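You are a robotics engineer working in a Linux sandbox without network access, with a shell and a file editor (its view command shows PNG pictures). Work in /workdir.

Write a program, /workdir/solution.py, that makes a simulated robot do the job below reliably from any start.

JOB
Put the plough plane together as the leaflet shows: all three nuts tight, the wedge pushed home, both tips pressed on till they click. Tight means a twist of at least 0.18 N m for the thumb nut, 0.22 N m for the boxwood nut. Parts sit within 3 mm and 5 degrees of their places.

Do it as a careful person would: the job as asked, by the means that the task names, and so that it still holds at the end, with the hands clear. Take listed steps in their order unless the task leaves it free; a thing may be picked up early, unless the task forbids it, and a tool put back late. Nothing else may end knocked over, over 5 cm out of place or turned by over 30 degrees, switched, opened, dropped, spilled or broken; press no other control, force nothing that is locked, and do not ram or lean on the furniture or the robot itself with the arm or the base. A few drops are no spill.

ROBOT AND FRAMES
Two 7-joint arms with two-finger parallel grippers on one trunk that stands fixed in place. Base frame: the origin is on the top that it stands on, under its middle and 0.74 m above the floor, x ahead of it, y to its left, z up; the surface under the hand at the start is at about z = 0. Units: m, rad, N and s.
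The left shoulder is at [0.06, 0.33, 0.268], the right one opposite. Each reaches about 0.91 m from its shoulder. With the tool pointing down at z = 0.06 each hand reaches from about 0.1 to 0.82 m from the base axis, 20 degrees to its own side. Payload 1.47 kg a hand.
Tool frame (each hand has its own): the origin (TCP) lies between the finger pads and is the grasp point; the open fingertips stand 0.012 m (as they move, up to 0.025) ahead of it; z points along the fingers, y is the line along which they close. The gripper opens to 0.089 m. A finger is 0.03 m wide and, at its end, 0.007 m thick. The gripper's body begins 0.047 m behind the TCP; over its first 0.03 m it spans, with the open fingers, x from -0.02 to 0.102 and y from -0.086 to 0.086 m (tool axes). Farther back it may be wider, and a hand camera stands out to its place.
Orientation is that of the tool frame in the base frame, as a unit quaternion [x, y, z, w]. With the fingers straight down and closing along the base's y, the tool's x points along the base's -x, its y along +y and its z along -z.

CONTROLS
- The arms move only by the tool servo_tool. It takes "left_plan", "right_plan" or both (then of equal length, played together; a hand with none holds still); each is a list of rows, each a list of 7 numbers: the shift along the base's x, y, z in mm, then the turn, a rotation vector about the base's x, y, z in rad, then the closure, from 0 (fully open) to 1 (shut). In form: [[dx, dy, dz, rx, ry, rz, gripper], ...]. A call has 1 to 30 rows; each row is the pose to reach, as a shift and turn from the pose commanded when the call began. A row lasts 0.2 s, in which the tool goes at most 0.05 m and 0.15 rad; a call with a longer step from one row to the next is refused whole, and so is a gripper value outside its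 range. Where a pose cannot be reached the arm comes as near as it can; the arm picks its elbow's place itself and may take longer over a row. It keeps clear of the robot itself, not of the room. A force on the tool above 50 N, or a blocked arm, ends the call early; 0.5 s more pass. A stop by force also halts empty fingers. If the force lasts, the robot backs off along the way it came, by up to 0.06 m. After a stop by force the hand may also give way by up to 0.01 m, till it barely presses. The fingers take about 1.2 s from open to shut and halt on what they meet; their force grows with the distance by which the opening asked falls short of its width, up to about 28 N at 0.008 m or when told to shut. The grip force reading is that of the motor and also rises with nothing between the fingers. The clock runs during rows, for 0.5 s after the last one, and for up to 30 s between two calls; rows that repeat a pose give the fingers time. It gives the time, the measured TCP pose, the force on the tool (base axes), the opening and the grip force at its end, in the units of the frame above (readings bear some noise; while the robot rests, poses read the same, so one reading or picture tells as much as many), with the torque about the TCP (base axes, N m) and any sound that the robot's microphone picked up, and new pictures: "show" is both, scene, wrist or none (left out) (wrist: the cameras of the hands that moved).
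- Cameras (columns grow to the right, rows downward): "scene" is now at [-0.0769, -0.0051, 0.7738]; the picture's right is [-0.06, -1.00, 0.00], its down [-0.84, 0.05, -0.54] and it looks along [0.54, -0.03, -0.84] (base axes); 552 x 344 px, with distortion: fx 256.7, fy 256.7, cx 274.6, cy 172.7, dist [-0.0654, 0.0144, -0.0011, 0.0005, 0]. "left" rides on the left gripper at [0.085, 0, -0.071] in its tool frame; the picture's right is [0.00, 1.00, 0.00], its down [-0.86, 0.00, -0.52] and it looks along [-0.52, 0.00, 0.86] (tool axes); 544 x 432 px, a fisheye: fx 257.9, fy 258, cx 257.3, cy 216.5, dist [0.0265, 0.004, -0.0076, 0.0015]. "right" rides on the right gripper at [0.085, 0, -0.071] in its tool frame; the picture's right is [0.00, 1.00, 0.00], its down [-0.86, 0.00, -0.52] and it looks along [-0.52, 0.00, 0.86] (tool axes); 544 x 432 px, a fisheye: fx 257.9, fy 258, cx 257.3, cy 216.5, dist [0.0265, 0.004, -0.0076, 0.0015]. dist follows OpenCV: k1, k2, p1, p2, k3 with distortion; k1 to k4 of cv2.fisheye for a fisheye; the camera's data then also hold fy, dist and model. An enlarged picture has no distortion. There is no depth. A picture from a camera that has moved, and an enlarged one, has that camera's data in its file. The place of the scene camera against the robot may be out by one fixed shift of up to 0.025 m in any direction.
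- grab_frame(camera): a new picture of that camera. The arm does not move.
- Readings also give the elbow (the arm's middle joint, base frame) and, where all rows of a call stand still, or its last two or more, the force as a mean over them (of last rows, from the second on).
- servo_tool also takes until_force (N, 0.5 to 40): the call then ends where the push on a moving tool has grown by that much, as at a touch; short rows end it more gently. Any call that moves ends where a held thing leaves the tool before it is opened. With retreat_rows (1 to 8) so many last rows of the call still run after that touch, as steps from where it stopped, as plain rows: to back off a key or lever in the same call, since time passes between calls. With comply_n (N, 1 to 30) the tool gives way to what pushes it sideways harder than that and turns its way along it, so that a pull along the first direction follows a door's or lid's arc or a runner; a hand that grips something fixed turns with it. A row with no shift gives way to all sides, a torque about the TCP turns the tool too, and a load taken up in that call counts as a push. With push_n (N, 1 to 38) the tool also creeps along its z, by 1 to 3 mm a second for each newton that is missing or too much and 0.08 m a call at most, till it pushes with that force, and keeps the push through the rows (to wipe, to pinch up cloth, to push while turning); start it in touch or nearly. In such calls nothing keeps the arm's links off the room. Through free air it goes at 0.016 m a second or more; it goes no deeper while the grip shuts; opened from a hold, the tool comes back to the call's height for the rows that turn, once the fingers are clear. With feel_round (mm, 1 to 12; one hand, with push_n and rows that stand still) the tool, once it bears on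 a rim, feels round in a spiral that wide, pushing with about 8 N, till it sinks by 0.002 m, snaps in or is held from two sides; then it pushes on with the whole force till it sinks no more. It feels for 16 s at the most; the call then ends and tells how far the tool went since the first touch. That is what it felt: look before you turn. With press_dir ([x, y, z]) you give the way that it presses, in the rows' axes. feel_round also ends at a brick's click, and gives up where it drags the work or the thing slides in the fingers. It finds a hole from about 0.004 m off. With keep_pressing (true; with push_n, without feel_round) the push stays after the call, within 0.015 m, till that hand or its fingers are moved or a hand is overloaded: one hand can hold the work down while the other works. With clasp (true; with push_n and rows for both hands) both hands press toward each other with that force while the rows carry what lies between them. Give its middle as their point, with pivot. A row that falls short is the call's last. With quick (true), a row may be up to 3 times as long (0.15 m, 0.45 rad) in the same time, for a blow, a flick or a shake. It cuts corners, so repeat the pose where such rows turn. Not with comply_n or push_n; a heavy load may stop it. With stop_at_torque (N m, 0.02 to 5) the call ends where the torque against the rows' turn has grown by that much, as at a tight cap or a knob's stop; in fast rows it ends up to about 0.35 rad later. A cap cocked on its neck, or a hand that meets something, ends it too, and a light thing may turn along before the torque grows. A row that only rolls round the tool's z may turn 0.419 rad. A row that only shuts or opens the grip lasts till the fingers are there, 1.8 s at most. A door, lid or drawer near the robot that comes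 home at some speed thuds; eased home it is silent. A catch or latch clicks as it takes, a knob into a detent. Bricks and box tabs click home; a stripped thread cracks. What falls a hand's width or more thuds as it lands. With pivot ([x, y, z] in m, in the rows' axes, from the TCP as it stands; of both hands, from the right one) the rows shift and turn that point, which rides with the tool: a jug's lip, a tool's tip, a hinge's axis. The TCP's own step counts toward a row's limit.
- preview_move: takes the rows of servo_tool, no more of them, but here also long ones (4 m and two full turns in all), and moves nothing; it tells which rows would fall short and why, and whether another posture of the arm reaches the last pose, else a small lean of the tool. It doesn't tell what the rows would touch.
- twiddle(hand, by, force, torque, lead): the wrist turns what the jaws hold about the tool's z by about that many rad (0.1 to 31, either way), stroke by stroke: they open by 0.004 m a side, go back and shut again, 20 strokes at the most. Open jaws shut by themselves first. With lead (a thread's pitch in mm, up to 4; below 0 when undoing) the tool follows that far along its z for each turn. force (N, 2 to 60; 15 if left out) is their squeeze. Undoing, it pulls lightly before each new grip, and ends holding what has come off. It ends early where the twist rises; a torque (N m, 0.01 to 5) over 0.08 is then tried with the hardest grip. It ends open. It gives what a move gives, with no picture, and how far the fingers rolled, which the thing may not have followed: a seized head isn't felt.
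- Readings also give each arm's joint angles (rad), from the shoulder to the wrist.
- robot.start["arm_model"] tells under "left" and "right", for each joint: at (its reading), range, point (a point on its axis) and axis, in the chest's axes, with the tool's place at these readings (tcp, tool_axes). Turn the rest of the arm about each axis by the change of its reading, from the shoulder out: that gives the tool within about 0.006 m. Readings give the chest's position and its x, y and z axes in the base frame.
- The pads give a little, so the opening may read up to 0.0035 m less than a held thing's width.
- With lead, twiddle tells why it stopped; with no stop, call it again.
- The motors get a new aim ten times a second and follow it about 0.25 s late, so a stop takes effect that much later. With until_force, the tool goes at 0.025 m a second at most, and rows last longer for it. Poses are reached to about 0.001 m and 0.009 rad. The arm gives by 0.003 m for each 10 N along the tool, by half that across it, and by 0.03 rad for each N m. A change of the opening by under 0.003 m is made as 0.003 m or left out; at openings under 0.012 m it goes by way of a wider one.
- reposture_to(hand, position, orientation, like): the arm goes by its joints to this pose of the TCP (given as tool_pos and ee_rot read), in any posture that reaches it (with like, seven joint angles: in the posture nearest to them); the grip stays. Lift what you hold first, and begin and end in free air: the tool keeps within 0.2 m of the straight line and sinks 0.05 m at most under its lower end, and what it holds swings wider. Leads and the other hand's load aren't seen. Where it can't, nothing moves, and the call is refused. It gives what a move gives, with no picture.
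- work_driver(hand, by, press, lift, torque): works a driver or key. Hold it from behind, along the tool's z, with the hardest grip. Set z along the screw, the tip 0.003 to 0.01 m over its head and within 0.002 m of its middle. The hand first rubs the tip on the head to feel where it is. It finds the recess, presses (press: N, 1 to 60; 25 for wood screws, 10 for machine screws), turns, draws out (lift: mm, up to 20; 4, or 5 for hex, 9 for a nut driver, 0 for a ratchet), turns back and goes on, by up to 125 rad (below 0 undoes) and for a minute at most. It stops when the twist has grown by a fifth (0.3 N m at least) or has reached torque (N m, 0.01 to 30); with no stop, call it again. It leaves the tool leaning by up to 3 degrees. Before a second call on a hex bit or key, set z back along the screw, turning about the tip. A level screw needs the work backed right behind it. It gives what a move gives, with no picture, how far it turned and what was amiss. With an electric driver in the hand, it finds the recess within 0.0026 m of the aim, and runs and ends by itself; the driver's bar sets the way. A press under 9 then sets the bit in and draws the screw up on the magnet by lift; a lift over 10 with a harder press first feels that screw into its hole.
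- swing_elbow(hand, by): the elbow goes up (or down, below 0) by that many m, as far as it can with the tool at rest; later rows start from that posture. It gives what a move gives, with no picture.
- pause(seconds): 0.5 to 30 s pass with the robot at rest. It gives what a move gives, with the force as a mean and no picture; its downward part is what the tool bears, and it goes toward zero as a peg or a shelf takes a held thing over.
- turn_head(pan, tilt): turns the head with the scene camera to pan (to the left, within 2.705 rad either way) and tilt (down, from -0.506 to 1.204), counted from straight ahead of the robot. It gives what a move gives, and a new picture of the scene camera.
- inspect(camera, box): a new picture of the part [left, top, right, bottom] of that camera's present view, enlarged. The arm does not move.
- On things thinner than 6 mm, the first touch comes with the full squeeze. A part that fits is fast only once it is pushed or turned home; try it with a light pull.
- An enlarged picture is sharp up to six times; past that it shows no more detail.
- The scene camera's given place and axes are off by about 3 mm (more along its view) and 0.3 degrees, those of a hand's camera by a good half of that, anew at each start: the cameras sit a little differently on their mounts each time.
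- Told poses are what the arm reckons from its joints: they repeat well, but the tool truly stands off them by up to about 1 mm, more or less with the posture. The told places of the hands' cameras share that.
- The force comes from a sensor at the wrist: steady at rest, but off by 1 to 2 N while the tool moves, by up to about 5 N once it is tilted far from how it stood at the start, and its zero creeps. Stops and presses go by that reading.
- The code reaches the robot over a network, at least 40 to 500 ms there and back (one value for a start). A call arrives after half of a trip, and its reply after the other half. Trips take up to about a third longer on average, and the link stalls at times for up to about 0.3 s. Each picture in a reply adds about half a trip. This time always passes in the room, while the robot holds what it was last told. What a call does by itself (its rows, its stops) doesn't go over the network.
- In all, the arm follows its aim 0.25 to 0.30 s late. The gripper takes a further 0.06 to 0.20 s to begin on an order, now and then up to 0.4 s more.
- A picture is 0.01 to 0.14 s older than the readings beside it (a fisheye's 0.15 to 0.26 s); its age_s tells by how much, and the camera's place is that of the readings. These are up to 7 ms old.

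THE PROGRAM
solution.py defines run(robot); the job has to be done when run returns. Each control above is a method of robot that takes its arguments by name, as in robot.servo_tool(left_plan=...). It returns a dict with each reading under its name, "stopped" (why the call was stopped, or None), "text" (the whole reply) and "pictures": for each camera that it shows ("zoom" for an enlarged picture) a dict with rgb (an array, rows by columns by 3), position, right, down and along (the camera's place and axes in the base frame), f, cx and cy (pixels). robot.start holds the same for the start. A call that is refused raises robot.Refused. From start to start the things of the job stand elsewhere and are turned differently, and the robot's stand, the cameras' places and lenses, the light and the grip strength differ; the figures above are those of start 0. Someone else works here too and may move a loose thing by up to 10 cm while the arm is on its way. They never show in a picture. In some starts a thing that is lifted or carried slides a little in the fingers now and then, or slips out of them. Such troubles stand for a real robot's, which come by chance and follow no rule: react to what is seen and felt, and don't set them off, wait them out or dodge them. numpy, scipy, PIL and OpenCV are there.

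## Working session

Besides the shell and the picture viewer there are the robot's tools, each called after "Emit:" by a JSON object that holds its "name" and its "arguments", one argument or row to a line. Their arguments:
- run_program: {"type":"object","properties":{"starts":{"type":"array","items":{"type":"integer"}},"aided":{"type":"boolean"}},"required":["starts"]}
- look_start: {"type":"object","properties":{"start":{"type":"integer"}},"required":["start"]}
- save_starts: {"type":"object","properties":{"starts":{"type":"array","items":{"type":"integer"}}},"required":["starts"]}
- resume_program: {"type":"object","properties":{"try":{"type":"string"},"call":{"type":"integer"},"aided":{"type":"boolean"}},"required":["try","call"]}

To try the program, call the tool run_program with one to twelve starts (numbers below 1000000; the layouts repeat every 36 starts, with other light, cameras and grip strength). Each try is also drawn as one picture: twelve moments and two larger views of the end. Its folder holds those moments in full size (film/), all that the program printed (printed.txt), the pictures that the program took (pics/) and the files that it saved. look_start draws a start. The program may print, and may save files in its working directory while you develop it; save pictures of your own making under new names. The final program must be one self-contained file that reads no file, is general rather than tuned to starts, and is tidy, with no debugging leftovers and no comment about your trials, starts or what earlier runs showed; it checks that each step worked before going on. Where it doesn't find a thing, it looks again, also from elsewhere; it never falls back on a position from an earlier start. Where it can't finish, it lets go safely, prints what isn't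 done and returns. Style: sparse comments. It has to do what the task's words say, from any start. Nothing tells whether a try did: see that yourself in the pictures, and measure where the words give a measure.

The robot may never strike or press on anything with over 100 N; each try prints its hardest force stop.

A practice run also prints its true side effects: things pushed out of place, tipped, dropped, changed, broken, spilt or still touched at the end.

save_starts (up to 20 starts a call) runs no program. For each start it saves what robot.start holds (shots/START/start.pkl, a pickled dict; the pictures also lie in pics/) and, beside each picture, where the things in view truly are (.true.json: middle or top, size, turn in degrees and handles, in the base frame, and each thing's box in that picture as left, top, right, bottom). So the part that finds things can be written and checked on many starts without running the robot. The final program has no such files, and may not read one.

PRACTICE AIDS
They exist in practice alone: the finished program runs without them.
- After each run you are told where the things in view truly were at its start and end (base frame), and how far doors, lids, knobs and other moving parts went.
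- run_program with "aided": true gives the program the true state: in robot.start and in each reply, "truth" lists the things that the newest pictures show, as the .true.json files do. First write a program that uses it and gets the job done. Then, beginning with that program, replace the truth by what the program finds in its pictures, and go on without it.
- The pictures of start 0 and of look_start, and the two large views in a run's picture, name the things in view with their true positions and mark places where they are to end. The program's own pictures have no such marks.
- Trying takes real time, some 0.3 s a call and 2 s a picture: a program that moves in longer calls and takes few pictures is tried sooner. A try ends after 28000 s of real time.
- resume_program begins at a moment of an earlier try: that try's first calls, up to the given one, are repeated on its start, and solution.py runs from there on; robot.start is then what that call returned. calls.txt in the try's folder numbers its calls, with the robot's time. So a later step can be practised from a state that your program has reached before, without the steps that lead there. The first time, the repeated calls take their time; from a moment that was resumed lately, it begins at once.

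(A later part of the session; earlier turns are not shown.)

```bash
cd /workdir && cat dev/c_rig.py dev/g_plan.py
```

```text
class Room:
    """What the arms have to keep clear of."""

    def __init__(self):
        self.fence = self.rack = self.leaflet = None
        self.parts = []

    def far_things(self, points):
        d = [rod_distance(points, [0, 0, 0], [0, 0, .05], .052), rod_distance(points, [.075, 0, .105], [-.05, 0, .07], .032),
             rod_distance(points, [.02, 0, .11], [-.12, 0, .8], .028), points[..., 0] + 0.28]
        if self.fence is not None:
            d.append(WALL - self.fence.inv()(points)[..., 1])
        if self.leaflet is not None:
            x, y, z = np.moveaxis(self.leaflet.inv()(points), -1, 0)
            slope = -y * np.cos(LEAFLET_LEAN) + z * np.sin(LEAFLET_LEAN)
            face = np.stack([np.abs(x) - .21, slope, z - .267], -1)
            d.append(norm(np.maximum(face, 0)) + np.minimum(face.max(-1), 0))
        return np.min(d, 0)

    def near_things(self, points, skip=None, table=True):
        d = [points[..., 2] + (0 if table else 1)]
        if self.fence is not None:
            d += [box_distance(points, self.fence, low, high) for low, high in FENCE_BOXES]
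            d += [drum_distance(points, self.fence([x, 0, 0]), .008, ARM_TOP) for x in (-ARM_X, ARM_X)]
        if self.rack is not None:
            d += [box_distance(points, self.rack, low, high) for low, high in RACK_BOXES]
        d += [part.distance(points) for part in self.parts if part is not skip and not part.held]
        return np.min(d, 0)


class Rig:
    """The robot, with moves that are checked against the room before they are made."""

    def __init__(self, robot):
        self.robot = robot
        self.state = dict(robot.start)
        chest = np.array(self.state["chest position"])
        self.arms = {h: Arm(self.state["arm_model"][h], chest, side) for h, side in zip(HANDS, (1, -1))}
        self.room = Room()
        self.aim = {h: self.reading(h) for h in HANDS}
        self.closure = {h: 0.0 for h in HANDS}
        self.load = {h: np.zeros((0, 4)) for h in HANDS}
        self.lens = {name: View(picture) for name, picture in self.state["pictures"].items()}
        self.lens_error = {h: np.zeros(3) for h in HANDS}

    def call(self, name, **arguments):
        try:
            reply = getattr(self.robot, name)(**arguments)
        except self.robot.Refused as refusal:
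            raise Failed(f"{name} was refused: {refusal}")
        if "left_tool_pos" in reply:
            self.state = dict(reply)
        debug_call(self, name, arguments, reply)  #DBG
        return reply

    def reading(self, h):
        return Pose(self.state[h + "_tool_pos"], Rotation.from_quat(self.state[h + "_ee_rot"]).as_matrix())

    def pose(self, h):
        """Where the tool was last sent, which is steadier than its reading."""
        return self.aim[h]

    def joints(self, h):
        return np.array(self.state[h + "_joint angles"])

    def width(self, h):
        return self.state[h + "_grip_width"]

    def force(self, h):
        return np.array(self.state[h + "_force"])

    def row(self, h, pose, width=None):
        if width is not None:
            self.closure[h] = float(np.clip(1 - width / OPEN, 0, 1))
        here = self.pose(h)
        return [*map(float, (pose.p - here.p) / MM), *map(float, rotvec(pose.m @ here.m.T)), self.closure[h]]

    def servo(self, h, rows, **options):
        here = self.pose(h)
        reply = self.call("servo_tool", **{h + "_plan": rows}, **options)
        self.aim[h] = here.turned(rows[-1][3:6]).shifted(np.array(rows[-1][:3]) * MM)
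        off, angle = self.aim[h].gap(self.reading(h))
        if reply["stopped"] or "push_n" in options or off > 0.015 or angle > 0.05:
            self.aim[h] = self.reading(h)
        return reply

    def follow(self, h, poses, **options):
        while poses:
            here = self.pose(h)
            count = next((i for i, x in enumerate(poses[:30]) if here.gap(x)[1] > 2.8), 30)
            lead = steps(here, poses[0], 0.048, 0.145)
            batch, poses = (lead + poses[1:count])[:30], (lead + poses[1:count])[30:] + poses[count:]
            reply = self.servo(h, [self.row(h, x) for x in batch], **options)
            if reply["stopped"]:
                break
        return reply

    def move(self, h, goal, step=0.04, rest=0, **options):
        return self.follow(h, steps(self.pose(h), goal, step) + [goal] * rest, **options)

    def shift(self, h, by, **options):
        return self.move(h, self.pose(h).shifted(by), **options)

    def grip(self, h, width):
        return self.servo(h, [self.row(h, self.pose(h), width)])

    def view(self, h, picture):
        """A hand camera's picture; its place also tells the tool's place better than the plain reading does."""
        view, tool = View(picture), self.reading(h)
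        tool = self.aim[h] = tool.shifted(view.pose.p - tool(CAMERA.p))
        view.pose = view.pose.shifted(tool.m @ self.lens_error[h])
        view.blockers = [(hand_shape(self.width(h)), tool)]
        return view

    def zoom(self, camera, point, size):
        """An enlarged picture that takes in `size` round a point."""
        lens = self.lens[camera]
        if camera in HANDS:
            lens.pose = self.pose(camera) * CAMERA
        frame = vec(*lens.rgb.shape[1::-1])
        half = np.minimum(size / 2 / lens.pixel(point), frame / 2)
        middle = np.clip(lens.project(point), half, frame - half)
        picture = self.call("inspect", camera=camera, box=[int(x) for x in (*(middle - half), *(middle + half))])["pictures"]["zoom"]
        debug_picture(self, camera, picture)  #DBG
        return self.view(camera, picture) if camera in HANDS else View(picture)

    def hand_points(self, h, p, m, width=None, laden=True):
        balls = hand_balls(self.width(h) if width is None else width)
        balls = np.vstack([balls, self.load[h]]) if laden else balls
        return np.einsum("nab,kb->nka", m, balls[:, :3]) + p[:, None], balls[:, 3]

    def body(self, h):
        here = self.pose(h)
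        points, radii = self.hand_points(h, here.p[None], here.m[None])
        return np.vstack([self.arms[h].balls(self.joints(h))[0], points[0]]), np.r_[self.arms[h].radii, radii]

    def clearance(self, h, q, width=None, other=True):
        """Least room to spare for each posture, leaving out the small things that the fingers work among."""
        arm = self.arms[h]
        links = arm.balls(q)
        hand, radii = self.hand_points(h, *arm.forward(q), width)
        points, radii = np.concatenate([links[:, 4:], hand], 1), np.r_[arm.radii[4:], radii]
        room = [(self.room.far_things(points) - radii).min(1),
                (self.room.near_things(links[:, 7:]) - arm.radii[7:]).min(1)]
        outer = 12
        own = norm(points[:, outer:, None] - links[:, None, :7]) - radii[outer:, None] - arm.radii[:7]
        room.append(own.min((1, 2)))
        centres, sizes = self.body(opposite(h))
        big = sizes > 0.007 if other else np.arange(len(sizes)) < 4
        room.append((norm(points[:, :, None] - centres[big]) - radii[:, None] - sizes[big]).min((1, 2)) - 0.01)
        return np.min(room, 0)

    def way_clearance(self, h, p, m):
        points, radii = self.hand_points(h, p, m)
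        return (self.room.near_things(points) - radii).min()

    def hand_clearance(self, h, p, m, width, skip=None):
        """Room to spare between the bare hand and what stands on the table."""
        points, radii = self.hand_points(h, p, m, width, False)
        return (self.room.near_things(points, skip, False) - radii).min(1)

    def trace(self, h, q, poses):
        """The postures that the servo would pass through, or None if it would fall short."""
        arm, out = self.arms[h], []
        for x in poses:
            new, miss = arm.solve(q, x.p, x.m[None], steps=5)
            if miss[0] > 1e-3 or not arm.within(new)[0] or np.abs(new - q).max() > 0.6:
                return None
            q = new
            out.append(new[0])
        return np.array(out)

    def safe(self, h, q, margin=0.012):
        if q is None:
            return False
        now = self.clearance(h, self.joints(h))[0]
        return self.clearance(h, q).min() >= min(margin, now - 0.006)

    def raised(self, h, pose, height):
        """The pose lifted until hand and load are this high, drawn in if the arm is stretched."""
        points, radii = self.hand_points(h, pose.p[None], pose.m[None])
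        lifted = pose.shifted(UP * max(0.0, height - (points[0, :, 2] - radii).min()))
        inward = unit((self.arms[h].shoulder - pose.p) * [1, 1, 0])
        options = [lifted.shifted(inward * d) for d in (0, .015, .03, .06, .1)]
        return options[int(np.argmax(self.arms[h].postures(options)[1]))]

    def plan(self, h, goal, then=()):
        """Legs that lead clear of everything to the goal, in a posture that also allows the poses in `then`."""
        arm, here, q0 = self.arms[h], self.pose(h), self.joints(h)
        sequel = [x for a, b in zip([goal, *then], then) for x in steps(a, b, 0.03)]
        if here.gap(goal)[0] < 0.05 and here.gap(goal)[1] < 0.5 and norm((goal.p - here.p)[:2]) < 0.03:
            path = steps(here, goal)
            if self.safe(h, self.trace(h, q0, path + sequel)):
                return [("servo", path)]
        for by_joints in (False, True):
            for heights in ((.05, .05), (.05, .14), (.14, .05), (.14, .14), (.22, .22), (.3, .3)):
                start, end = self.raised(h, here, heights[0]), self.raised(h, goal, heights[1])
                rise, fall = steps(here, start), steps(end, goal)
                first = self.trace(h, q0, rise)
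                if not self.safe(h, first):
                    continue
                for swivel in (0.0, 0.45, -0.45, 0.9) if by_joints else (0.0,):
                    q1, sound = arm.postures([end], swivel)
                    if not sound[0]:
                        continue
                    sweep = np.linspace(first[-1], q1[0], 60)
                    p, m = arm.forward(sweep)
                    if by_joints:
                        if (self.way_clearance(h, p, m) > 0.04 and self.safe(h, sweep, 0.015)
                                and self.safe(h, self.trace(h, q1, fall + sequel))):
                            return [("servo", rise), ("joints", end, q1[0]), ("servo", fall)]
                        continue
                    t = np.linspace(0, 1, len(p))[:, None]
                    p += (1 - t) * (start.p - p[0])
                    for track in (start.p + t * (end.p - start.p), p):
                        track[:, 2] = np.maximum(track[:, 2], start.p[2] + t[:, 0] * (end.p[2] - start.p[2]))
                        if self.way_clearance(h, track, m) < 0.012:
                            continue
                        path = rise + thinned([Pose(a, b) for a, b in zip(track, m)]) + fall
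                        q = self.trace(h, q0, path + sequel)
                        if self.safe(h, q) and abs(q[len(path) - 1, 2]) < 0.9:
                            return [("servo", path)]
        return None

    def travel(self, h, goal, then=(), legs=None):
        for attempt in range(3):
            legs = legs if legs and not attempt else self.plan(h, goal, then)
            if legs is None:
                raise Failed(f"the {h} arm has no clear way")
            for kind, *leg in legs:
                if kind == "servo":
                    reply = self.follow(h, leg[0])
                else:
                    reply = self.call("reposture_to", hand=h, position=leg[0].p.tolist(), like=leg[1].tolist(),
                                      orientation=Rotation.from_matrix(leg[0].m).as_quat().tolist())
                    self.aim[h] = self.reading(h)
                if reply["stopped"]:
                    break
            off, angle = self.reading(h).gap(goal)
            if off < 0.004 and angle < 0.03:
                return
        raise Failed(f"the {h} hand did not arrive")


def opposite(h):
    return HANDS[h == "left"]


def steps(a, b, step=0.045, turn=0.135):
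    off, angle = a.gap(b)
    n = int(np.ceil(max(off / step, angle / turn, 1e-6)))
    return [a.toward(b, i / n) for i in range(1, n + 1)]


def thinned(poses):
    """The same path in even steps that each fit one row."""
    cost = np.cumsum([0] + [max(np.array(a.gap(b)) / (0.044, 0.132)) + 1e-9 for a, b in zip(poses, poses[1:])])
    marks = np.interp(np.linspace(0, cost[-1], int(cost[-1]) + 2)[1:], cost, np.arange(len(poses)))
    return [poses[min(int(t), len(poses) - 2)].toward(poses[min(int(t), len(poses) - 2) + 1], t - min(int(t), len(poses) - 2))
            for t in marks]


# ---------------------------------------------------------------- choosing grips

SLACK = 0.008
ROUND = np.arange(24) * np.pi / 12
STANCES = [(lean, 0) for lean in (0, .15, .3, .5, .7, .9, 1.1, -.25, -.5)] + [(0, edge) for edge in (.006, -.006, .011, -.011)]


class Grasp:
    """A hand and its pose in the frame of the part that it takes."""

    def __init__(self, hand, grip, yaw, lean, edge=0.0):
        point, _, self.width, low = grip
        m = pointing(yaw, lean)
        self.hand, self.grip, self.lean, self.askew = hand, grip, lean, abs(lean) + 50 * abs(edge)
        edge -= 0.015 * np.clip(lean / 0.8, -1, 1)
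        height = low + (0.015 - abs(edge)) * abs(np.sin(lean))
        self.tool = Pose(point + UP * height - m @ [edge, 0, finger_reach(self.width)], m)


def backed(pose, by=0.045):
    """The pose from which a hand comes down to this one."""
    return pose.shifted(unit(UP - pose.m[:, 2]) * by)


def rate(rig, h, poses, width, skip=None):
    """How awkward each pose is for this hand; infinite where it cannot go."""
    cost = np.full(len(poses), np.inf)
    p, m = np.array([x.p for x in poses]), np.array([x.m for x in poses])
    spare = np.minimum(*(rig.hand_clearance(h, p + unit(UP - m[:, :, 2]) * d, m, width, skip) for d in (0, 0.015)))
    for swivel in (0.0, 0.45, -0.45, 0.9):
        todo = np.flatnonzero((spare > 0) & (cost > 0.6 * abs(swivel) + 0.5))
        if len(todo):
            q, sound = rig.arms[h].postures([poses[i] for i in todo], swivel)
            todo, q = todo[sound], q[sound]
        if len(todo):
            room = rig.clearance(h, q, width, other=False)
            price = (0.12 * q[:, 6] ** 2 + 0.6 * abs(swivel) + 20 * np.maximum(0, 0.04 - room)
                     + 2 * np.maximum(0, 0.9 - q[:, 3]) + np.where(room < 0.014, np.inf, 0))
            cost[todo] = np.minimum(cost[todo], price)
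    return cost + 300 * np.maximum(0, 0.005 - spare)


def grasps(rig, part, grips, stances, hands=HANDS):
    """The workable grasps on a part, each with its cost."""
    out = []
    for h in hands:
        walled = 0.4 * (rig.room.fence.inv()(rig.arms[h].shoulder)[1] > 0.15)
        for rank, grip in enumerate(grips):
            options = [Grasp(h, grip, yaw, *stance) for yaw in (ROUND if grip[1] is None else [grip[1]]) for stance in stances]
            costs = rate(rig, h, [part.pose * g.tool for g in options], grip[2] + SLACK, part)
            out += [(cost + walled + 0.15 * rank + 1.5 * g.askew, g) for cost, g in zip(costs, options) if cost < np.inf]
    return sorted(out, key=lambda pair: pair[0])
```

```bash
cd /workdir && cat dev/h_job.py dev/dbg.py dev/truth.py
```

```text
# ---------------------------------------------------------------- the job

WEDGE_WAY = level(np.radians(130.4))


class Seat:
    """Where a part belongs in the fence's frame, and from where it gets there."""

    def __init__(self, kind, place, top, how, yaw=0.0, way=UP, on_stock=False):
        self.kind, self.pose, self.how, self.way, self.on_stock = kind, flat(place, yaw), how, way, on_stock
        self.depth = top - self.pose.p @ way
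        self.part = None


class Job:
    def __init__(self, robot):
        self.rig = Rig(robot)
        self.room = self.rig.room
        self.parked = set()
        self.calibrated = set()
        self.grasp = self.carried = None
        arms = (-ARM_X, ARM_X)
        wedge = vec(-0.0085, 0.020, STOCK_SEAT + 0.0095) - 0.047 * WEDGE_WAY
        self.seats = [*(Seat(COLLAR, [x, 0, COLLAR_SEAT], ARM_TOP, self.slide_on) for x in arms),
                      Seat(STOCK, [0, -0.002, STOCK_SEAT], ARM_TOP, self.slide_on),
                      Seat(STOP, [0, -0.004, STOCK_TOP - 0.003], STOCK_TOP + 0.010, self.slide_on, on_stock=True),
                      Seat(THUMB, [0, -0.004, STOCK_TOP + 0.0027], STOCK_TOP + 0.010, self.screw_on, on_stock=True),
                      *(Seat(WASHER, [x, 0, STOCK_TOP], ARM_TOP, self.slide_on) for x in arms),
                      *(Seat(NUT, [x, 0, STOCK_TOP + 0.004], ARM_TOP, self.screw_on) for x in arms),
                      Seat(WEDGE, wedge, 0.062 - wedge @ WEDGE_WAY, self.push_in, heading(-WEDGE_WAY), -WEDGE_WAY, True),
                      *(Seat(TIP, [x, 0, TIP_SEAT], ARM_TOP, self.press_on) for x in arms)]

    # ------------------------------------------------------------ hands

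    def park(self, h):
        if h in self.parked:
            return
        rig, arm = self.rig, self.rig.arms[h]
        bearings = arm.side * vec(0.6, 0.3, 0, 0.9, -0.25, 1.3, 1.7)
        spots = [Pose(arm.shoulder + reach * level(b) + 0.09 * UP, pointing(b)) for reach in (0.36, 0.3) for b in bearings]
        costs = rate(rig, h, spots, OPEN) + 0.08 * np.arange(len(spots))
        self.go(h, [(spots[i], ()) for i in np.argsort(costs) if costs[i] < np.inf])
        self.parked.add(h)

    def go(self, h, options):
        """Travel to the first goal to which there is a clear way, and tell which it was."""
        for i, (goal, then) in enumerate(options[:8]):
            legs = self.rig.plan(h, goal, then)
            if legs:
                self.rig.travel(h, goal, then, legs)
                return i
        dump(self, 'noway', h=h, options=[((g.p, g.m), [(x.p, x.m) for x in then]) for g, then in options])  #DBG
        raise Failed(f"the {h} arm has no clear way")

    def use(self, h):
        self.park(opposite(h))
        self.parked.discard(h)

    def calibrate(self, h):
        """Find how the hand's camera truly sits, from where it sees the open fingertips."""
        rig = self.rig
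        if h in self.calibrated:
            return
        rig.grip(h, OPEN)
        rig.lens_error[h] = np.zeros(3)
        views = [rig.zoom(h, rig.pose(h)([0, y, 0.003]), 0.06) for y in (-0.047, 0.047)]
        tool = rig.pose(h)
        for view in views:
            view.blockers = []
        seen, support = fit(views, fingertip_shape(rig.width(h)), tool, 0.006, rise=0.002, axes=tool.m @ CAMERA.m)
        log('calib', h, -tool.inv()(seen.p) / MM, support)  #DBG
        if support > 0.8:
            rig.lens_error[h] = -tool.inv()(seen.p)
            self.calibrated.add(h)

    # ------------------------------------------------------------ taking a part

    def around(self, part=None):
        """The shapes that may hide something."""
        things = [(p.kind.shape, p.pose) for p in self.room.parts if p is not part]
        return things + [(FENCE, self.room.fence), (RACK, self.room.rack)]

    def close_look(self, h, part, reach=0.008):
        kind = part.kind
        view = self.rig.zoom(h, part.middle, 2 * kind.radius + 2 * reach + 0.016)
        others = [t for t in self.around(part) if norm(t[1].p - part.middle) < 0.18]
        pose, support = fit([view], kind.shape, part.pose, reach, 0 if kind.round else 0.12, others=others)
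        log('look', kind.name, (pose.p - part.pose.p) / MM, np.degrees(wrap(pose.yaw - part.pose.yaw)), support)  #DBG
        overlay(view, 'look', [(kind.shape, pose, others)])  #DBG
        if support < 0.4:
            raise Failed(f"the {kind.name} is not where it was")
        part.pose = pose

    def seatings(self, grasp, seat):
        """The tool's poses with the part on its seat, least awkward first, and their costs."""
        yaws = ROUND if seat.kind.round else [0]
        poses = [self.room.fence * seat.pose * flat([0, 0, 0], yaw) * grasp.tool for yaw in yaws]
        raised = [x.shifted(self.room.fence.m @ seat.way * 0.012) for x in poses]
        costs = rate(self.rig, grasp.hand, raised, grasp.width + SLACK)
        return [(costs[i], poses[i]) for i in np.argsort(costs) if costs[i] < np.inf]

    def direct_grasps(self, part, seat):
        """Grasps from which the part can go straight to its seat."""
        stances = STANCES[:1] if seat.how == self.screw_on else [s for s in STANCES if abs(s[0]) <= 0.3]
        out, known = [], {}
        for cost, g in grasps(self.rig, part, part.kind.grips, stances)[:40]:
            key = g.hand, id(g.grip), g.lean, g.askew
            if key not in known:
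                known[key] = min([c for c, _ in self.seatings(g, seat)], default=np.inf)
            out.append((cost + known[key] + 0.15 * (g.hand in self.parked), g))
        return [pair for pair in sorted(out, key=lambda pair: pair[0]) if pair[0] < np.inf]

    def take(self, part, options):
        rig, h = self.rig, options[0].hand
        options = [g for g in options if g.hand == h]
        self.use(h)
        grasp = options[self.go(h, [(backed(part.pose * g.tool), [part.pose * g.tool]) for g in options])]
        self.calibrate(h)
        if abs(rig.width(h) - grasp.width - SLACK) > 0.002:
            rig.grip(h, grasp.width + SLACK)
        self.close_look(h, part)
        goal = part.pose * grasp.tool
        reply = rig.follow(h, steps(rig.pose(h), backed(goal, 0.03)) + steps(backed(goal, 0.03), goal, 0.006), until_force=6)
        if reply["stopped"]:
            raise Failed(f"the fingers met something beside the {part.kind.name}")
        rig.grip(h, 0)
        if not self.holds(grasp):
            raise Failed(f"the fingers did not catch the {part.kind.name}")
        self.hold(part, grasp)

    def holds(self, grasp):
        return grasp.width * 0.6 - 0.003 < self.rig.width(grasp.hand) < grasp.width + 0.003

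    def hold(self, part, grasp):
        self.carried, self.grasp, part.held = part, grasp, True
        balls = part.kind.balls()
        self.rig.load[grasp.hand] = np.c_[grasp.tool.inv()(balls[:, :3]), balls[:, 3]]

    def let_go(self, slack=SLACK):
        rig, h, part = self.rig, self.grasp.hand, self.carried
        part.pose, part.held = rig.pose(h) * self.grasp.tool.inv(), False
        rig.load[h], self.carried = np.zeros((0, 4)), None
        rig.grip(h, self.grasp.width + slack)

    def fetch(self, part, seat):
        """Move a part that lies awkwardly to a free spot from which it can be taken well."""
        kind, rig = part.kind, self.rig
        options = [g for _, g in grasps(rig, part, kind.grips + kind.rough, STANCES)]
        if not options:
            raise Failed(f"no hand can get at the {kind.name}")
        origin = part.pose
        self.take(part, options)
        h, grasp = self.grasp.hand, self.grasp
        spots = self.room.fence(grid(np.arange(-.3, .31, .03), np.arange(-.24, .16, .03), [0]))
        spots = spots[(self.room.near_things(spots + 0.005 * UP, table=False) > kind.radius + 0.03)
                      & (self.room.far_things(spots + 0.01 * UP) > kind.radius + 0.06)]
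        spots = spots[np.argsort(norm(spots - origin.p) + 1.5 * np.abs(norm(spots - rig.arms[h].shoulder) - 0.56))]
        for spot in spots[:12]:
            places = [flat(spot, origin.yaw + turn) for turn in (0, .5, -.5, 1, -1, 1.5, -1.5)]
            costs = rate(rig, h, [x * grasp.tool for x in places], grasp.width + SLACK) + 0.05 * np.arange(len(places))
            for i in np.argsort(costs)[:3]:
                if costs[i] < 2 and min([c for c, _ in self.direct_grasps(Part(kind, places[i]), seat)], default=9) < 1.2:
                    goal = places[i] * grasp.tool
                    if rig.plan(h, goal.shifted(0.02 * UP), [goal]):
                        rig.travel(h, goal.shifted(0.02 * UP), [goal])
                        rig.move(h, goal.shifted(0.0005 * UP), 0.003, until_force=4)
                        self.let_go()
                        part.pose = places[i]
                        rig.move(h, backed(goal))
                        return
        raise Failed(f"there is no free spot for the {kind.name}")

    # ------------------------------------------------------------ putting it on

    def bring(self, seat):
        """Carry the part in front of its seat, and return the tool's pose for the seat as the camera finds it."""
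        rig, h, part = self.rig, self.grasp.hand, self.carried
        way = self.room.fence.m @ seat.way
        hover = way * (seat.depth + 0.024)
        self.go(h, [(x.shifted(hover), [x]) for _, x in self.seatings(self.grasp, seat)])
        part.pose = rig.pose(h) * self.grasp.tool.inv()
        entry = self.room.fence(seat.pose.p) + way * seat.depth
        view = rig.zoom(h, (entry + part.middle) / 2, min(0.17, 2 * part.kind.radius + 0.055))
        tool = rig.pose(h)
        held, support = fit([view], part.kind.shape, tool * self.grasp.tool.inv(), 0.004, 0 if part.kind.round else 0.05, rise=0.0003)
        free, _ = fit([view], part.kind.shape, held, 0.001, rise=0.003, rock=0.03)  #DBG
        log('held', tool.m.T @ (held.p - (tool * self.grasp.tool.inv()).p) / MM, np.degrees(wrap(held.yaw - part.pose.yaw)), support,  #DBG
            'free', tool.m.T @ (free.p - held.p) / MM, np.degrees(tool.m.T @ rotvec(free.m @ held.m.T)))  #DBG
        part.pose = held
        self.grasp.tool = held.inv() * tool
        others = self.around()
        if seat.on_stock:
            stock = self.seats[2].part
            others = self.around(stock)
            base, sure = fit([view], STOCK.shape, stock.pose, 0.002, 0.01, others=others)
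            place, shape = base * self.seats[2].pose.inv() * seat.pose, STOCK.shape
        else:
            x = seat.pose.p[0] or ARM_X * np.sign(self.room.fence.m[:, 0] @ tool.m[:, 0])
            others = others[:-2]
            base, sure = fit([view], POST_SHAPE, self.room.fence * Pose([x, 0, 0]), 0.004, others=others)
            place, shape = base * Pose([-x, 0, 0]) * seat.pose, POST_SHAPE
        log('target', (place.p - self.room.fence(seat.pose.p)) / MM, sure)  #DBG
        overlay(view, 'bring', [(part.kind.shape, held), (shape, base, others)])  #DBG
        if part.kind.round:
            place = flat(place.p, held.yaw)
        return place * self.grasp.tool

    def slide_on(self, seat):
        rig, h = self.rig, self.grasp.hand
        goal = self.bring(seat)
        lifts = np.arange(0, 0.02, 0.0005)
        spare = rig.hand_clearance(h, goal.p + lifts[:, None] * UP, np.tile(goal.m, (len(lifts), 1, 1)), self.grasp.width + SLACK)
        lift = lifts[np.argmax(spare > 0.001)]
        log('lift', lift)  #DBG
        top, low = goal.shifted(UP * (seat.depth + 0.006)), goal.shifted(UP * (lift - 0.002))
        rig.move(h, top, 0.01)
        for attempt in range(4):
            rig.move(h, low, 0.005, until_force=18)
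            short = (rig.pose(h).p - goal.p)[2] - lift
            log('short by', (rig.pose(h).p - goal.p) / MM)  #DBG
            if short < 0.001:
                break
        rig.move(h, rig.pose(h), rest=2)
        self.let_go()
        rig.move(h, top)

    def screw_on(self, seat):
        raise Failed("screw")

    def push_in(self, seat):
        raise Failed("push")

    def press_on(self, seat):
        raise Failed("press")

    def fit_part(self, seat):
        part = min((p for p in self.room.parts if p.kind is seat.kind and not p.fitted), key=lambda p: norm(p.pose.p - self.room.fence.p))
        options = self.direct_grasps(part, seat)
        log('== fit', seat.kind.name, part.pose.p, [(round(c, 2), g.hand, g.lean) for c, g in options[:2]])  #DBG
        if not options or options[0][0] > 2.5:
            self.fetch(part, seat)
            options = self.direct_grasps(part, seat)
        self.take(part, [g for _, g in options])
        seat.how(seat)
        part.pose, part.fitted, seat.part = self.room.fence * seat.pose, True, part
        self.close_look(self.grasp.hand, part, 0.003)

    def run(self):
        from_truth(self.room, self.rig.state["truth"])  #DBG
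        for i, seat in enumerate(self.seats):
            if checkpoint(self, i):  #DBG
                continue  #DBG
            self.fit_part(seat)


def run(robot):
    Job(robot).run()

import pickle as _pk, time as _tm, os as _os, json as _js
from PIL import Image as _Im
np.set_printoptions(precision=2, suppress=True, linewidth=200, floatmode='fixed')
_LOG=open('log.txt','w')
_N=[0]; _T0=_tm.time()
def log(*a):
    print(*[round(x,2) if isinstance(x,float) else x for x in a],file=_LOG); _LOG.flush()
_SKIP=('left_','right_','chest','head pan','time_s','left joints allow','right joints allow')
def debug_call(rig,name,args,reply):
    _N[0]+=1
    if name=='inspect': return
    h=args.get('hand') or args.get('camera') or ('left' if 'left_plan' in args else 'right')
    a={k:(len(v) if k.endswith('plan') else np.round(v,3).tolist() if isinstance(v,list) else v) for k,v in args.items() if k not in('hand','orientation','position')}
    extra=[l for l in reply['text'].split('\n') if not l.startswith(_SKIP)]
    s=''
    if h in HANDS and h+'_tool_pos' in reply:
        s=f"p{reply[h+'_tool_pos']} F{reply[h+'_force']} T{reply[h+'_ft_torque']} w{reply[h+'_grip_width']} g{reply[h+'_finger_force']}"
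    log(f"  #{_N[0]} t{reply.get('time_s')} r{_tm.time()-_T0:.0f} {name[:5]} {' '.join(f'{k}={v}' for k,v in a.items())} {s}".replace(', ',','),*extra)
def keep(name,obj):
    _pk.dump(obj,open(name+'.pkl','wb'))
def show(name,rgb):
    _Im.fromarray(rgb).save(name+'.png')
def debug_picture(rig,camera,picture):
    d=dict(picture); d['camera']=camera
    if camera in HANDS:
        x=rig.reading(camera); d['tool']=(x.p,x.m,rig.width(camera)); d['lens_error']=rig.lens_error[camera]
    r=rig.room; d['parts']=[(p.kind.name,p.pose.p,p.pose.m,p.held,p.fitted) for p in r.parts]
    d['room']=[None if x is None else (x.p,x.m) for x in (r.fence,r.rack,r.leaflet)]
    d['rgb']=cv2.imencode('.png',d['rgb'])[1]
    keep(f'v{_N[0]:03d}',d)
def overlay(v,name,items):
    im=v.rgb.copy()
    for sh,po,*rest in items:
        o=Outline(v,sh,po,0.001,*rest)
        if len(o.uv)==0: continue
        for p,s in zip(o.uv,o.support()): cv2.circle(im,tuple(np.int32(p*16)),14,(0,255,0) if s else (255,0,0),-1,cv2.LINE_AA,4)
    _Im.fromarray(im).save(f'o{_N[0]:03d}_{name}.jpg',quality=90)
_RES=[None]
def checkpoint(job,i):
    rig,room=job.rig,job.room; K={k.name:k for k in (COLLAR,STOCK,STOP,THUMB,WASHER,NUT,WEDGE,TIP)}
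    if RESUME and _RES[0] is None:
        d=_pk.load(open(RESUME,'rb')); _RES[0]=d['i']; _N[0]=d['n']
        room.parts=[]
        for n,p,m,f in d['parts']: room.parts.append(Part(K[n],Pose(p,m))); room.parts[-1].fitted=f
        room.fence,room.rack,room.leaflet=[Pose(*x) for x in d['room']]
        for s,k in zip(job.seats,d['seats']): s.part=None if k is None else room.parts[k]
        job.parked,job.calibrated,rig.lens_error,rig.closure=d['misc']
        rig.lens={}
        for n,(shape,p,m,f,c,model,dist) in d['lens'].items():
            rig.lens[n]=View(dict(rgb=np.zeros(shape,np.uint8),position=p,right=m[:,0],down=m[:,1],along=m[:,2],f=f[0],fy=f[1],cx=c[0],cy=c[1],model=model,dist=dist))
    if _RES[0] is not None and i<_RES[0]: return True
    if STOP_AT is not None and i>STOP_AT: return True
    keep(f'ck{i}',dict(i=i,n=_N[0],parts=[(p.kind.name,p.pose.p,p.pose.m,p.fitted) for p in room.parts],room=[(x.p,x.m) for x in (room.fence,room.rack,room.leaflet)],
        seats=[None if s.part is None else room.parts.index(s.part) for s in job.seats],lens={n:(v.rgb.shape,v.pose.p,v.pose.m,v.f,v.centre,v.model,v.dist) for n,v in rig.lens.items()},misc=(job.parked,job.calibrated,rig.lens_error,rig.closure)))
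    log('checkpoint',i,'after call',_N[0])
    if STOP_AT is not None and i>=STOP_AT: return True
    return False
def dump(job,name,**more):
    rig,r=job.rig,job.room
    keep(f'{name}{_N[0]}',dict(state={k:v for k,v in rig.state.items() if k!='pictures'},parts=[(p.kind.name,p.pose.p,p.pose.m,p.held,p.fitted) for p in r.parts],
        room=[None if x is None else (x.p,x.m) for x in (r.fence,r.rack,r.leaflet)],load=rig.load,**more))
def from_truth(room,things):
    names={'spacer collar':COLLAR,'plough stock':STOCK,'depth stop':STOP,'thumb nut':THUMB,'brass washer':WASHER,'boxwood nut':NUT,'wedge':WEDGE,'arm tip':TIP}
    for t in things:
        yaw=np.radians(t['yaw']); c=vec(*t['centre'])
        if t['name']=='plough fence':
            room.fence=flat([c[0],c[1],0],yaw)*Pose([0,-0.021,0]); room.rack=room.fence*Pose([0.195,-0.07,0])
        elif t['name']=='leaflet': room.leaflet=flat([c[0],c[1],0],yaw)*Pose([0,-0.0965,0])
        elif t['name'] in names:
            k=names[t['name']]; p=flat(c,yaw+np.pi*(k is WEDGE))*Pose(-k.middle)
            if p.p[2]<0.002: p.p[2]=0
            room.parts.append(Part(k,p))
```

```bash
cd /workdir && cat /tmp/x1.py; echo ------; cat /tmp/x2.py; echo ------; cat /tmp/x3.py; echo -----; cat dev/mock.py dev/mock_patch.py dev/mock_patch_clean.py dev/lib.py lg.sh tab.py
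```

```text
def _seatings(self, grasp, seat, _old=Job.seatings):
    out=_old(self,grasp,seat)
    if seat.how==self.screw_on:
        b=heading(self.room.fence.p-self.rig.arms[grasp.hand].shoulder) 
        out=sorted([(0.1*abs(wrap(heading(x.m[:,0])-b-2.6)),x) for _,x in out],key=lambda a:a[0])
    return out
Job.seatings=_seatings
def screw_on(self,seat):
    rig,h=self.rig,self.grasp.hand; kind=seat.kind
    goal=self.bring(seat)
    rig.move(h,goal.shifted(UP*(seat.depth+0.004)),0.01)
    rig.move(h,goal,0.002,until_force=6)
    log('above goal',(rig.pose(h).p-goal.p)/MM)
    pitch=3.0
    w=self.grasp.width; sweep=5.3; n=13
    def nut():
        v=rig.zoom(h,self.room.fence(seat.pose.p)+UP*0.02,0.08)
        po,s=fit([v],kind.shape,flat(rig.pose(h)(self.grasp.tool.inv().p)),0.004,rise=0.004)
        log('nut',(po.p-self.room.fence(seat.pose.p))/MM,s,'j',rig.joints(h)); overlay(v,'nut',[(kind.shape,po)])
    nut()
    c=lambda w:float(1-w/OPEN)
    for k in range(10):
        d=-pitch*sweep/6.283
        rows=[[0,0,0,0,0,0,c(w-0.004)]]+[[0,0,d*i/n,0,0,-sweep*i/n,c(w-0.004)] for i in range(1,n+1)]
        try: r=rig.servo(h,rows,stop_at_torque=0.1)
        except Failed as e:
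            log(e); rows=[[0,0,d/2,0,0,0,c(w-0.004)]]+[[0,0,d/2,0,0,-sweep*i/n,c(w-0.004)] for i in range(1,n+1)]+[[0,0,d,0,0,-sweep,c(w-0.004)]]
            r=rig.servo(h,rows,stop_at_torque=0.1)
        log('j',rig.joints(h))
        if r['stopped']: break
        rows=[[0,0,0,0,0,0,c(w+0.007)]]+[[0,0,0,0,0,sweep*i/n,c(w+0.007)] for i in range(1,n+1)]
        if k==0:
            try: r=rig.servo(h,[[0,0,0,0,0,0,c(w+0.007)]]+[[0,0,0,0,0,sweep*i/5,c(w+0.007)] for i in range(1,6)],quick=True)
            except Failed as e: log(e); r=rig.servo(h,rows)
        else: r=rig.servo(h,rows)
        rig.closure[h]=c(w+0.007)
        nut()
    r=rig.call('twiddle',hand=h,by=3,lead=pitch,torque=0.3)
    rig.aim[h]=rig.reading(h); rig.closure[h]=c(w+0.008)
    nut()
    self.let_go(); rig.shift(h,UP*0.04)
Job.screw_on=screw_on
------

def push_in(self,seat):
    rig,h=self.rig,self.grasp.hand
    goal=self.bring(seat); way=self.room.fence.m@seat.way; tool=self.grasp.tool
    def look(tag):
        v=rig.zoom(h,self.room.fence([0.035,-0.025,0.065]),0.13)
        po,s=fit([v],WEDGE.shape,rig.pose(h)*tool.inv() if self.carried else self.room.fence*seat.pose,0.008,0.05,rise=0.001,others=[(STOCK.shape,self.seats[2].part.pose)])
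        log(tag,(self.room.fence*seat.pose).inv()(po.p)/MM,np.degrees(wrap(po.yaw-(self.room.fence*seat.pose).yaw)),s); overlay(v,tag,[(WEDGE.shape,po,[(STOCK.shape,self.seats[2].part.pose)]),(STOCK.shape,self.seats[2].part.pose)])
    rig.move(h,goal.shifted(way*(seat.depth+0.008)),0.01)
    for dz in vec(0,-.8,.8,-1.6,1.6,-2.4,2.4)*MM:
        rig.follow(h,[goal.shifted(way*(seat.depth+0.005)+UP*(dz-0.003)),goal.shifted(way*(seat.depth+0.004)+UP*dz)])
        r=rig.move(h,goal.shifted(way*0.052+UP*dz),0.003,until_force=3)
        left=(rig.pose(h).p-goal.p)@way; log('dz',dz/MM,'left',left/MM,'z',(rig.reading(h).p-goal.p)[2]/MM)
        if left<0.054: break
        rig.shift(h,way*(seat.depth+0.004-left))
    r=rig.move(h,goal.shifted(way*0.018+UP*dz),0.005,until_force=6)
    left=(rig.pose(h).p-goal.p)@way; log('left',left/MM)
    look('in')
    self.let_go(0.006)
    rig.shift(h,UP*0.02)
    here=rig.pose(h); part=self.room.fence*seat.pose
    rig.move(h,here.shifted(way*0.035)); rig.grip(h,0)
    push=Pose(part([0.047+0.015,0,-0.004])+UP*finger_reach(0),here.m)
    rig.move(h,push.shifted(way*(left+0.008)))
    for f in (5,10,15,20,28):
        r=rig.move(h,push.shifted(-way*0.04),0.004,until_force=f)
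        log('f',f,'left',(rig.reading(h).p-push.p)@way/MM)
        rig.shift(h,way*0.004)
        look('push')
    rig.shift(h,way*0.01); rig.shift(h,UP*0.06)
def press_on(self,seat):
    rig,h=self.rig,self.grasp.hand
    goal=self.bring(seat)
    rig.move(h,goal.shifted(UP*(seat.depth+0.004)),0.01)
    for f in (4,10,18,28):
        r=rig.move(h,goal.shifted(-UP*0.03),0.003,until_force=f)
        log('f',f,'above goal',(rig.reading(h).p-goal.p)/MM)
        if 'click' in r['text']: break
    rig.move(h,rig.pose(h).shifted(UP*0.003),rest=2)
    rig.shift(h,-UP*0.002)
    self.let_go(); rig.shift(h,UP*0.04)
Job.push_in=push_in; Job.press_on=press_on
def fit_part(self,seat,_old=Job.fit_part):
    try: _old(self,seat)
    except Failed as e:
        log('FAILED',e)
        if seat.part: return
        if 'not where' not in str(e): raise
        r=Room(); from_truth(r,self.rig.call('grab_frame',camera='scene')['truth']+self.rig.call('grab_frame',camera='right')['truth'])
        for p in self.room.parts:
            if p.kind is seat.kind and not p.fitted: p.pose=min((q for q in r.parts if q.kind is p.kind),key=lambda q:norm(q.pose.p-p.pose.p)).pose
        fit_part(self,seat)
Job.fit_part=fit_part
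------

def push_in(self,seat):
    rig,h=self.rig,self.grasp.hand
    goal=self.bring(seat); way=self.room.fence.m@seat.way; tool=self.grasp.tool
    def look(tag):
        v=rig.zoom(h,self.room.fence([0.035,-0.025,0.065]),0.13)
        po,s=fit([v],WEDGE.shape,rig.pose(h)*tool.inv() if self.carried else self.room.fence*seat.pose,0.008,0.05,rise=0.001,others=[(STOCK.shape,self.seats[2].part.pose)])
        log(tag,(self.room.fence*seat.pose).inv()(po.p)/MM,np.degrees(wrap(po.yaw-(self.room.fence*seat.pose).yaw)),s); overlay(v,tag,[(WEDGE.shape,po,[(STOCK.shape,self.seats[2].part.pose)]),(STOCK.shape,self.seats[2].part.pose)])
    rig.move(h,goal.shifted(way*(seat.depth+0.008)),0.01)
    for dz in vec(0,-.8,.8,-1.6,1.6,-2.4,2.4)*MM:
        rig.follow(h,[goal.shifted(way*(seat.depth+0.005)+UP*(dz-0.003)),goal.shifted(way*(seat.depth+0.004)+UP*dz)])
        r=rig.move(h,goal.shifted(way*0.052+UP*dz),0.003,until_force=3)
        left=(rig.pose(h).p-goal.p)@way; log('dz',dz/MM,'left',left/MM,'z',(rig.reading(h).p-goal.p)[2]/MM)
        if left<0.054: break
        rig.shift(h,way*(seat.depth+0.004-left))
    r=rig.move(h,goal.shifted(way*0.018+UP*dz),0.005,until_force=6)
    left=(rig.pose(h).p-goal.p)@way; log('left',left/MM)
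    look('in')
    self.let_go(0.006)
    rig.shift(h,UP*0.02)
    here=rig.pose(h); part=self.room.fence*seat.pose
    rig.move(h,here.shifted(way*0.035)); rig.grip(h,0)
    push=Pose(part([0.047+0.015,0,-0.004])+UP*finger_reach(0),here.m)
    rig.move(h,push.shifted(way*(left+0.008)))
    def depth(tag):
        v=rig.zoom(h,self.room.fence([0.035,-0.025,0.065]),0.10); st=self.seats[2].part.pose
        S,s1=fit([v],STOCK.shape,st,0.003,0.02,rise=0.001,others=[(STOP.shape,self.seats[3].part.pose)])
        home=flat([.0259,-.0201,.0095],np.radians(-49.6))
        W,s2=fit([v],WEDGE.shape,S*home,0.006,0.05,others=[(STOCK.shape,S)])
        log(tag,'F',rig.force(h)@way,'out',(S*home).inv()(W.p)/MM,s1,s2,'stock',(S.p-st.p)/MM)
    for d in np.arange(0.010,-0.0105,-0.0015):
        rig.move(h,push.shifted(way*d),0.004,rest=2); a=rig.aim[h]; depth(f'd {d/MM:.1f}'); rig.aim[h]=a
    rig.move(h,push.shifted(way*0.015)); depth('free')
    for k in range(2):
        rig.call('pause',seconds=10); depth('later')
    rig.grip(h,0.028); g=Pose((self.room.fence*seat.pose)([0.048,-0.002,0.001])+UP*finger_reach(0.02),push.m); rig.move(h,g.shifted(UP*0.02)); rig.move(h,g); rig.grip(h,0)
    for d in np.arange(0.002,0.0125,0.002):
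        rig.move(h,g.shifted(way*d),0.004,rest=2); a=rig.aim[h]; depth(f'pull {d/MM:.1f}'); rig.aim[h]=a
    raise SystemExit
def press_on(self,seat):
    rig,h=self.rig,self.grasp.hand
    goal=self.bring(seat)
    rig.move(h,goal.shifted(UP*(seat.depth+0.004)),0.01)
    for f in (4,10,18,28):
        r=rig.move(h,goal.shifted(-UP*0.03),0.003,until_force=f)
        log('f',f,'above goal',(rig.reading(h).p-goal.p)/MM)
        if 'click' in r['text']: break
    rig.move(h,rig.pose(h).shifted(UP*0.003),rest=2)
    rig.shift(h,-UP*0.002)
    self.let_go(); rig.shift(h,UP*0.04)
Job.push_in=push_in; Job.press_on=press_on
def fit_part(self,seat,_old=Job.fit_part):
    try: _old(self,seat)
    except Failed as e:
        log('FAILED',e)
        if seat.part: return
        if 'not where' not in str(e): raise
        r=Room(); from_truth(r,self.rig.call('grab_frame',camera='scene')['truth']+self.rig.call('grab_frame',camera='right')['truth'])
        for p in self.room.parts:
            if p.kind is seat.kind and not p.fitted: p.pose=min((q for q in r.parts if q.kind is p.kind),key=lambda q:norm(q.pose.p-p.pose.p)).pose
        fit_part(self,seat)
Job.fit_part=fit_part

def run(robot):
    try: Job(robot).run()
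    except SystemExit: pass
-----
"""Kinematic dry run of the planner on saved layouts: python3 dev/mock.py starts..."""
PIECES=('a_geom','b_arm','d_shape','e_parts','c_rig','g_plan','h_job')
exec(open('/workdir/dev/lib.py').read())
exec(open('/workdir/dev/truth.py').read())
from tab import things
import traceback
VERB='-v' in sys.argv
class Mock:
    class Refused(Exception): pass
    def __init__(s,n):
        s.start=start(n); s.st={k:v for k,v in s.start.items() if k!='pictures'}; s.t=0; s.n=0; s.worst=(1,None)
    def set(s,h,q):
        p,m=s.job.rig.arms[h].forward(q); s.st[h+'_joint angles']=np.array(q).ravel(); s.st[h+'_tool_pos']=p[0]; s.st[h+'_ee_rot']=Rotation.from_matrix(m[0]).as_quat()
    def reply(s,**k): s.n+=1; return {**s.st,'stopped':None,'text':'',**k}
    def servo_tool(s,left_plan=None,right_plan=None,**o):
        for h,plan in(('left',left_plan),('right',right_plan)):
            if plan is None: continue
            assert 1<=len(plan)<=30
            T=tool(s.st,h); q=np.array(s.st[h+'_joint angles']); last=np.zeros(7); Q=[]
            for r in plan:
                r=np.array(r); assert norm(r[:3]-last[:3])<=50.01 and norm(rotvec(rot(r[3:6])@rot(last[3:6]).T))<=(0.42 if norm(r[:3]-last[:3])<.5 else 0.1501),(r,last)
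                s.t+=max(.2,norm(r[:3]-last[:3])/25 if 'until_force' in o else 0); last=r
                q,miss=s.job.rig.arms[h].solve(q,T.p+r[:3]*MM,(rot(r[3:6])@T.m)[None]); Q.append(q[0])
                if miss[0]>.002 or not ((q>s.job.rig.arms[h].low)&(q<s.job.rig.arms[h].high)).all(): print('   SHORT',h,miss,q)
            c=s.job.rig.clearance(h,np.array(Q)).min()
            if c<s.worst[0] and s.n>3: s.worst=(round(c,3),s.step)
            s.set(h,q); w=OPEN*(1-r[6])
            if r[6]>.99:
                f=sys._getframe(); 
                while f and not isinstance(f.f_locals.get('grasp'),Grasp): f=f.f_back
                w=s.job.grasp.width if s.job.carried else f.f_locals['grasp'].width if f else 0
            s.t+=.9+abs(w-s.st[h+'_grip_width'])*13; s.st[h+'_grip_width']=w
            if VERB: print('   servo',h,len(plan),s.st[h+'_tool_pos'],q[0],round(c,3))
        return s.reply()
    def reposture_to(s,hand,position,orientation,like):
        s.t+=4; s.set(hand,np.array(like)); s.jumps=getattr(s,'jumps',0)+1
        if VERB: print('   reposture',hand,np.array(like))
        return s.reply()
class V: blockers=[]
def zoom(rig,*a): rig.robot.t+=.7; return V()
Rig.zoom=zoom
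def fit(views,shape,pose,*a,**k): return pose,1.0
exec(open('/workdir/dev/mock_patch.py').read())
for n in [int(x) for x in sys.argv[1:] if x[0]!='-']:
    m=Mock(n); job=m.job=Job(m); from_truth(job.room,things(n)); t=time.time(); notes=[]
    for h in HANDS: m.set(h,m.st[h+'_joint angles'])
    f0=job.fetch
    job.fetch=lambda part,seat:(notes.append('F'),f0(part,seat))
    for seat in job.seats:
        m.step=seat.kind.name
        if not [p for p in job.room.parts if p.kind is seat.kind and not p.fitted]: continue
        if VERB: print(seat.kind.name)
        try: job.fit_part(seat); notes.append(job.grasp.hand[0]+(f'{job.grasp.lean}' if job.grasp.lean else '')+' ')
        except Failed as e:
            notes.append(f'FAIL {seat.kind.name}: {e} @{[f.name for f in traceback.extract_tb(e.__traceback__)][1:]}'); break
    print(n,f't{m.t:.0f} n{m.n} j{getattr(m,"jumps",0)} cpu{time.time()-t:.0f}',m.worst,''.join(notes),flush=True)
def _simple(self,seat):
    goal=self.bring(seat); self.rig.move(self.grasp.hand,goal); self.let_go(); self.rig.move(self.grasp.hand,goal.shifted(UP*.04))
Job.screw_on=lambda self,seat:_simple(self,seat)
Job.push_in=lambda self,seat:_simple(self,seat)
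Job.press_on=lambda self,seat:_simple(self,seat)
def why(rig,h,goal,then):
    arm,here,q0=rig.arms[h],rig.pose(h),rig.joints(h)
    print('  here',here.p,q0,'goal',goal.p,'yaw',round(heading(goal.m[:,0]),2),'tilt',round(goal.tilt,2),'now',rig.clearance(h,q0))
    sequel=[x for a,b in zip([goal,*then],then) for x in steps(a,b,0.03)]
    c=lambda q: None if q is None else round(float(rig.clearance(h,q).min()),3)
    for hs in((.05,.05),(.14,.14),(.22,.22)):
        start,end=rig.raised(h,here,hs[0]),rig.raised(h,goal,hs[1]); first=rig.trace(h,q0,steps(here,start)); print('  ',hs,'rise',c(first))
        if first is None: continue
        for sw in(0,.45,-.45,.9):
            q1,ok=arm.postures([end],sw)
            if ok[0]:
                sweep=np.linspace(first[-1],q1[0],60); print('     sw',sw,q1[0],'way',round(rig.way_clearance(h,*arm.forward(sweep)),3),'sweep',c(sweep),'fall',c(rig.trace(h,q1,steps(end,goal)+sequel)))
_go=Job.go
def go(self,h,options):
    try: return _go(self,h,options)
    except Failed:
        print('  options',len(options))
        if options: why(self.rig,h,*options[0])
        raise
Job.go=go
def _simple(self,seat):
    goal=self.bring(seat); self.rig.move(self.grasp.hand,goal); self.let_go(); self.rig.move(self.grasp.hand,goal.shifted(UP*.04))
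Job.screw_on=lambda self,seat:_simple(self,seat)
Job.push_in=lambda self,seat:_simple(self,seat)
Job.press_on=lambda self,seat:_simple(self,seat)
import sys,pickle,time,glob,json; sys.path.insert(0,'/workdir')
for f in PIECES if 'PIECES' in globals() else ('a_geom','b_arm','d_shape','e_parts'): exec(''.join(l for l in open(f'/workdir/dev/{f}.py') if '#DBG' not in l))
from mont import mont
np.set_printoptions(precision=2,suppress=True,linewidth=200)
def draw(v,items,scale=1):
    im=v.rgb.copy() if scale==1 else cv2.resize(v.rgb,None,fx=scale,fy=scale,interpolation=cv2.INTER_CUBIC)
    for sh,po,*rest in items:
        o=Outline(v,sh,po,0.001,*rest)
        if len(o.uv)==0: continue
        for p,s in zip(o.uv,o.support()): cv2.circle(im,tuple(np.int32(((p+.5)*scale-.5)*16)),14,(0,255,0) if s else (255,0,0),-1,cv2.LINE_AA,4)
    return im
def start(s): return pickle.load(open(f'/workdir/shots/{s}/start.pkl','rb'))
def tool(st,h): return Pose(st[h+'_tool_pos'],Rotation.from_quat(st[h+'_ee_rot']).as_matrix())
def loadv(f,err=True):
    d=pickle.load(open(f,'rb')); d['rgb']=cv2.imdecode(d['rgb'],1); v=View(d); K={k.name:k for k in (COLLAR,STOCK,STOP,THUMB,WASHER,NUT,WEDGE,TIP)}
    if 'tool' in d:
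        t=Pose(*d['tool'][:2]); t=t.shifted(v.pose.p-t(CAMERA.p)); v.tool=t
        if err: v.pose=v.pose.shifted(t.m@d['lens_error'])
        v.blockers=[(hand_shape(d['tool'][2]),t)]; v.width=d['tool'][2]
    v.parts=[(K[n],Pose(p,m),held,fitted) for n,p,m,held,fitted in d['parts']]; v.room=[None if x is None else Pose(*x) for x in d['room']]
    return v
#!/bin/bash
d=${1:-$(ls -d runs/* | tail -1)}
sed 's/the force on the tool changed by as much as was asked; the commanded pose now lies on the row.s line, as far along as the tool got/FORCE/; s/the torque grew by the amount asked; the commanded pose is now the measured one/TORQUE/; s/_plan=/=/; s/np.float64//g' $d/log.txt | cut -c1-${W:-260}
import json,glob,sys,pickle
def things(s):
    out={}
    for c in ('scene','left','right'):
        for t in json.load(open(f'shots/{s}/pics/000_{c}.true.json'))['things']:
            out[(t['name'],tuple(t['centre']))]=t
    return sorted(out.values(),key=lambda t:t['name'])
if __name__=='__main__':
  for s in range(40):
    try: T=things(s)
    except Exception as e: continue
    print('---',s,len(T))
    print('; '.join(f"{t['name']} {t['centre']} y{t['yaw']:.0f}"+(f" t{t['tilt']}" if t['tilt'] else '')+(f" {t['size']}" if t['name'] in ('depth stop','wedge','plough stock','arm tip') else '') for t in T))
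```

```bash
cd /workdir && ls -ld --time-style=full-iso runs/* | awk '{print $7,$9}'; ls runs/025*; du -sh runs; df -h . | tail -1; nproc; free -m
```

```text
22:20:42.730870909 runs/002_start1
22:27:45.762851911 runs/004_start1
22:29:23.566847519 runs/005_start1
22:33:52.938835422 runs/006_start30
22:35:47.034830298 runs/007_start30
22:42:28.762812256 runs/008_start30
22:50:23.590790933 runs/009_start33
22:58:59.162767779 runs/010_start28
23:04:42.702752351 runs/011_start28
23:27:52.454689939 runs/012_start19
23:30:44.214682225 runs/013_start19
23:33:36.694674479 runs/014_start19
23:36:34.666666487 runs/015_start19
00:21:04.666546580 runs/016_start19
23:49:12.478632454 runs/017_start19
23:53:17.130621467 runs/018_start19
00:06:10.490586736 runs/019_start19
00:20:05.682549229 runs/020_start19
00:22:15.986543377 runs/021_start19
00:26:16.454532578 runs/022_start19
00:33:14.586513800 runs/023_start19
00:39:52.810495916 runs/024_start19
00:47:54.202474297 runs/025_start19
calls.txt
ck9.pkl
film
film.png
log.txt
o063_look.jpg
o067_look.jpg
o071_bring.jpg
o076_in.jpg
pics
printed.txt
solution.py
v060.pkl
v061.pkl
v063.pkl
v067.pkl
v071.pkl
v076.pkl
v083.pkl
v085.pkl
v087.pkl
v089.pkl
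v091.pkl
v093.pkl
v095.pkl
v097.pkl
v099.pkl
v101.pkl
v103.pkl
v105.pkl
v107.pkl
v109.pkl
v111.pkl
v113.pkl
v115.pkl
v121.pkl
v123.pkl
v125.pkl
v127.pkl
v129.pkl
v131.pkl
321M	runs
/dev/vda        252G  1.8G   80G   3% /
2
               total        used        free      shared  buff/cache   available
Mem:            3984         232        3830          13          90        3752
Swap:              0           0           0
```

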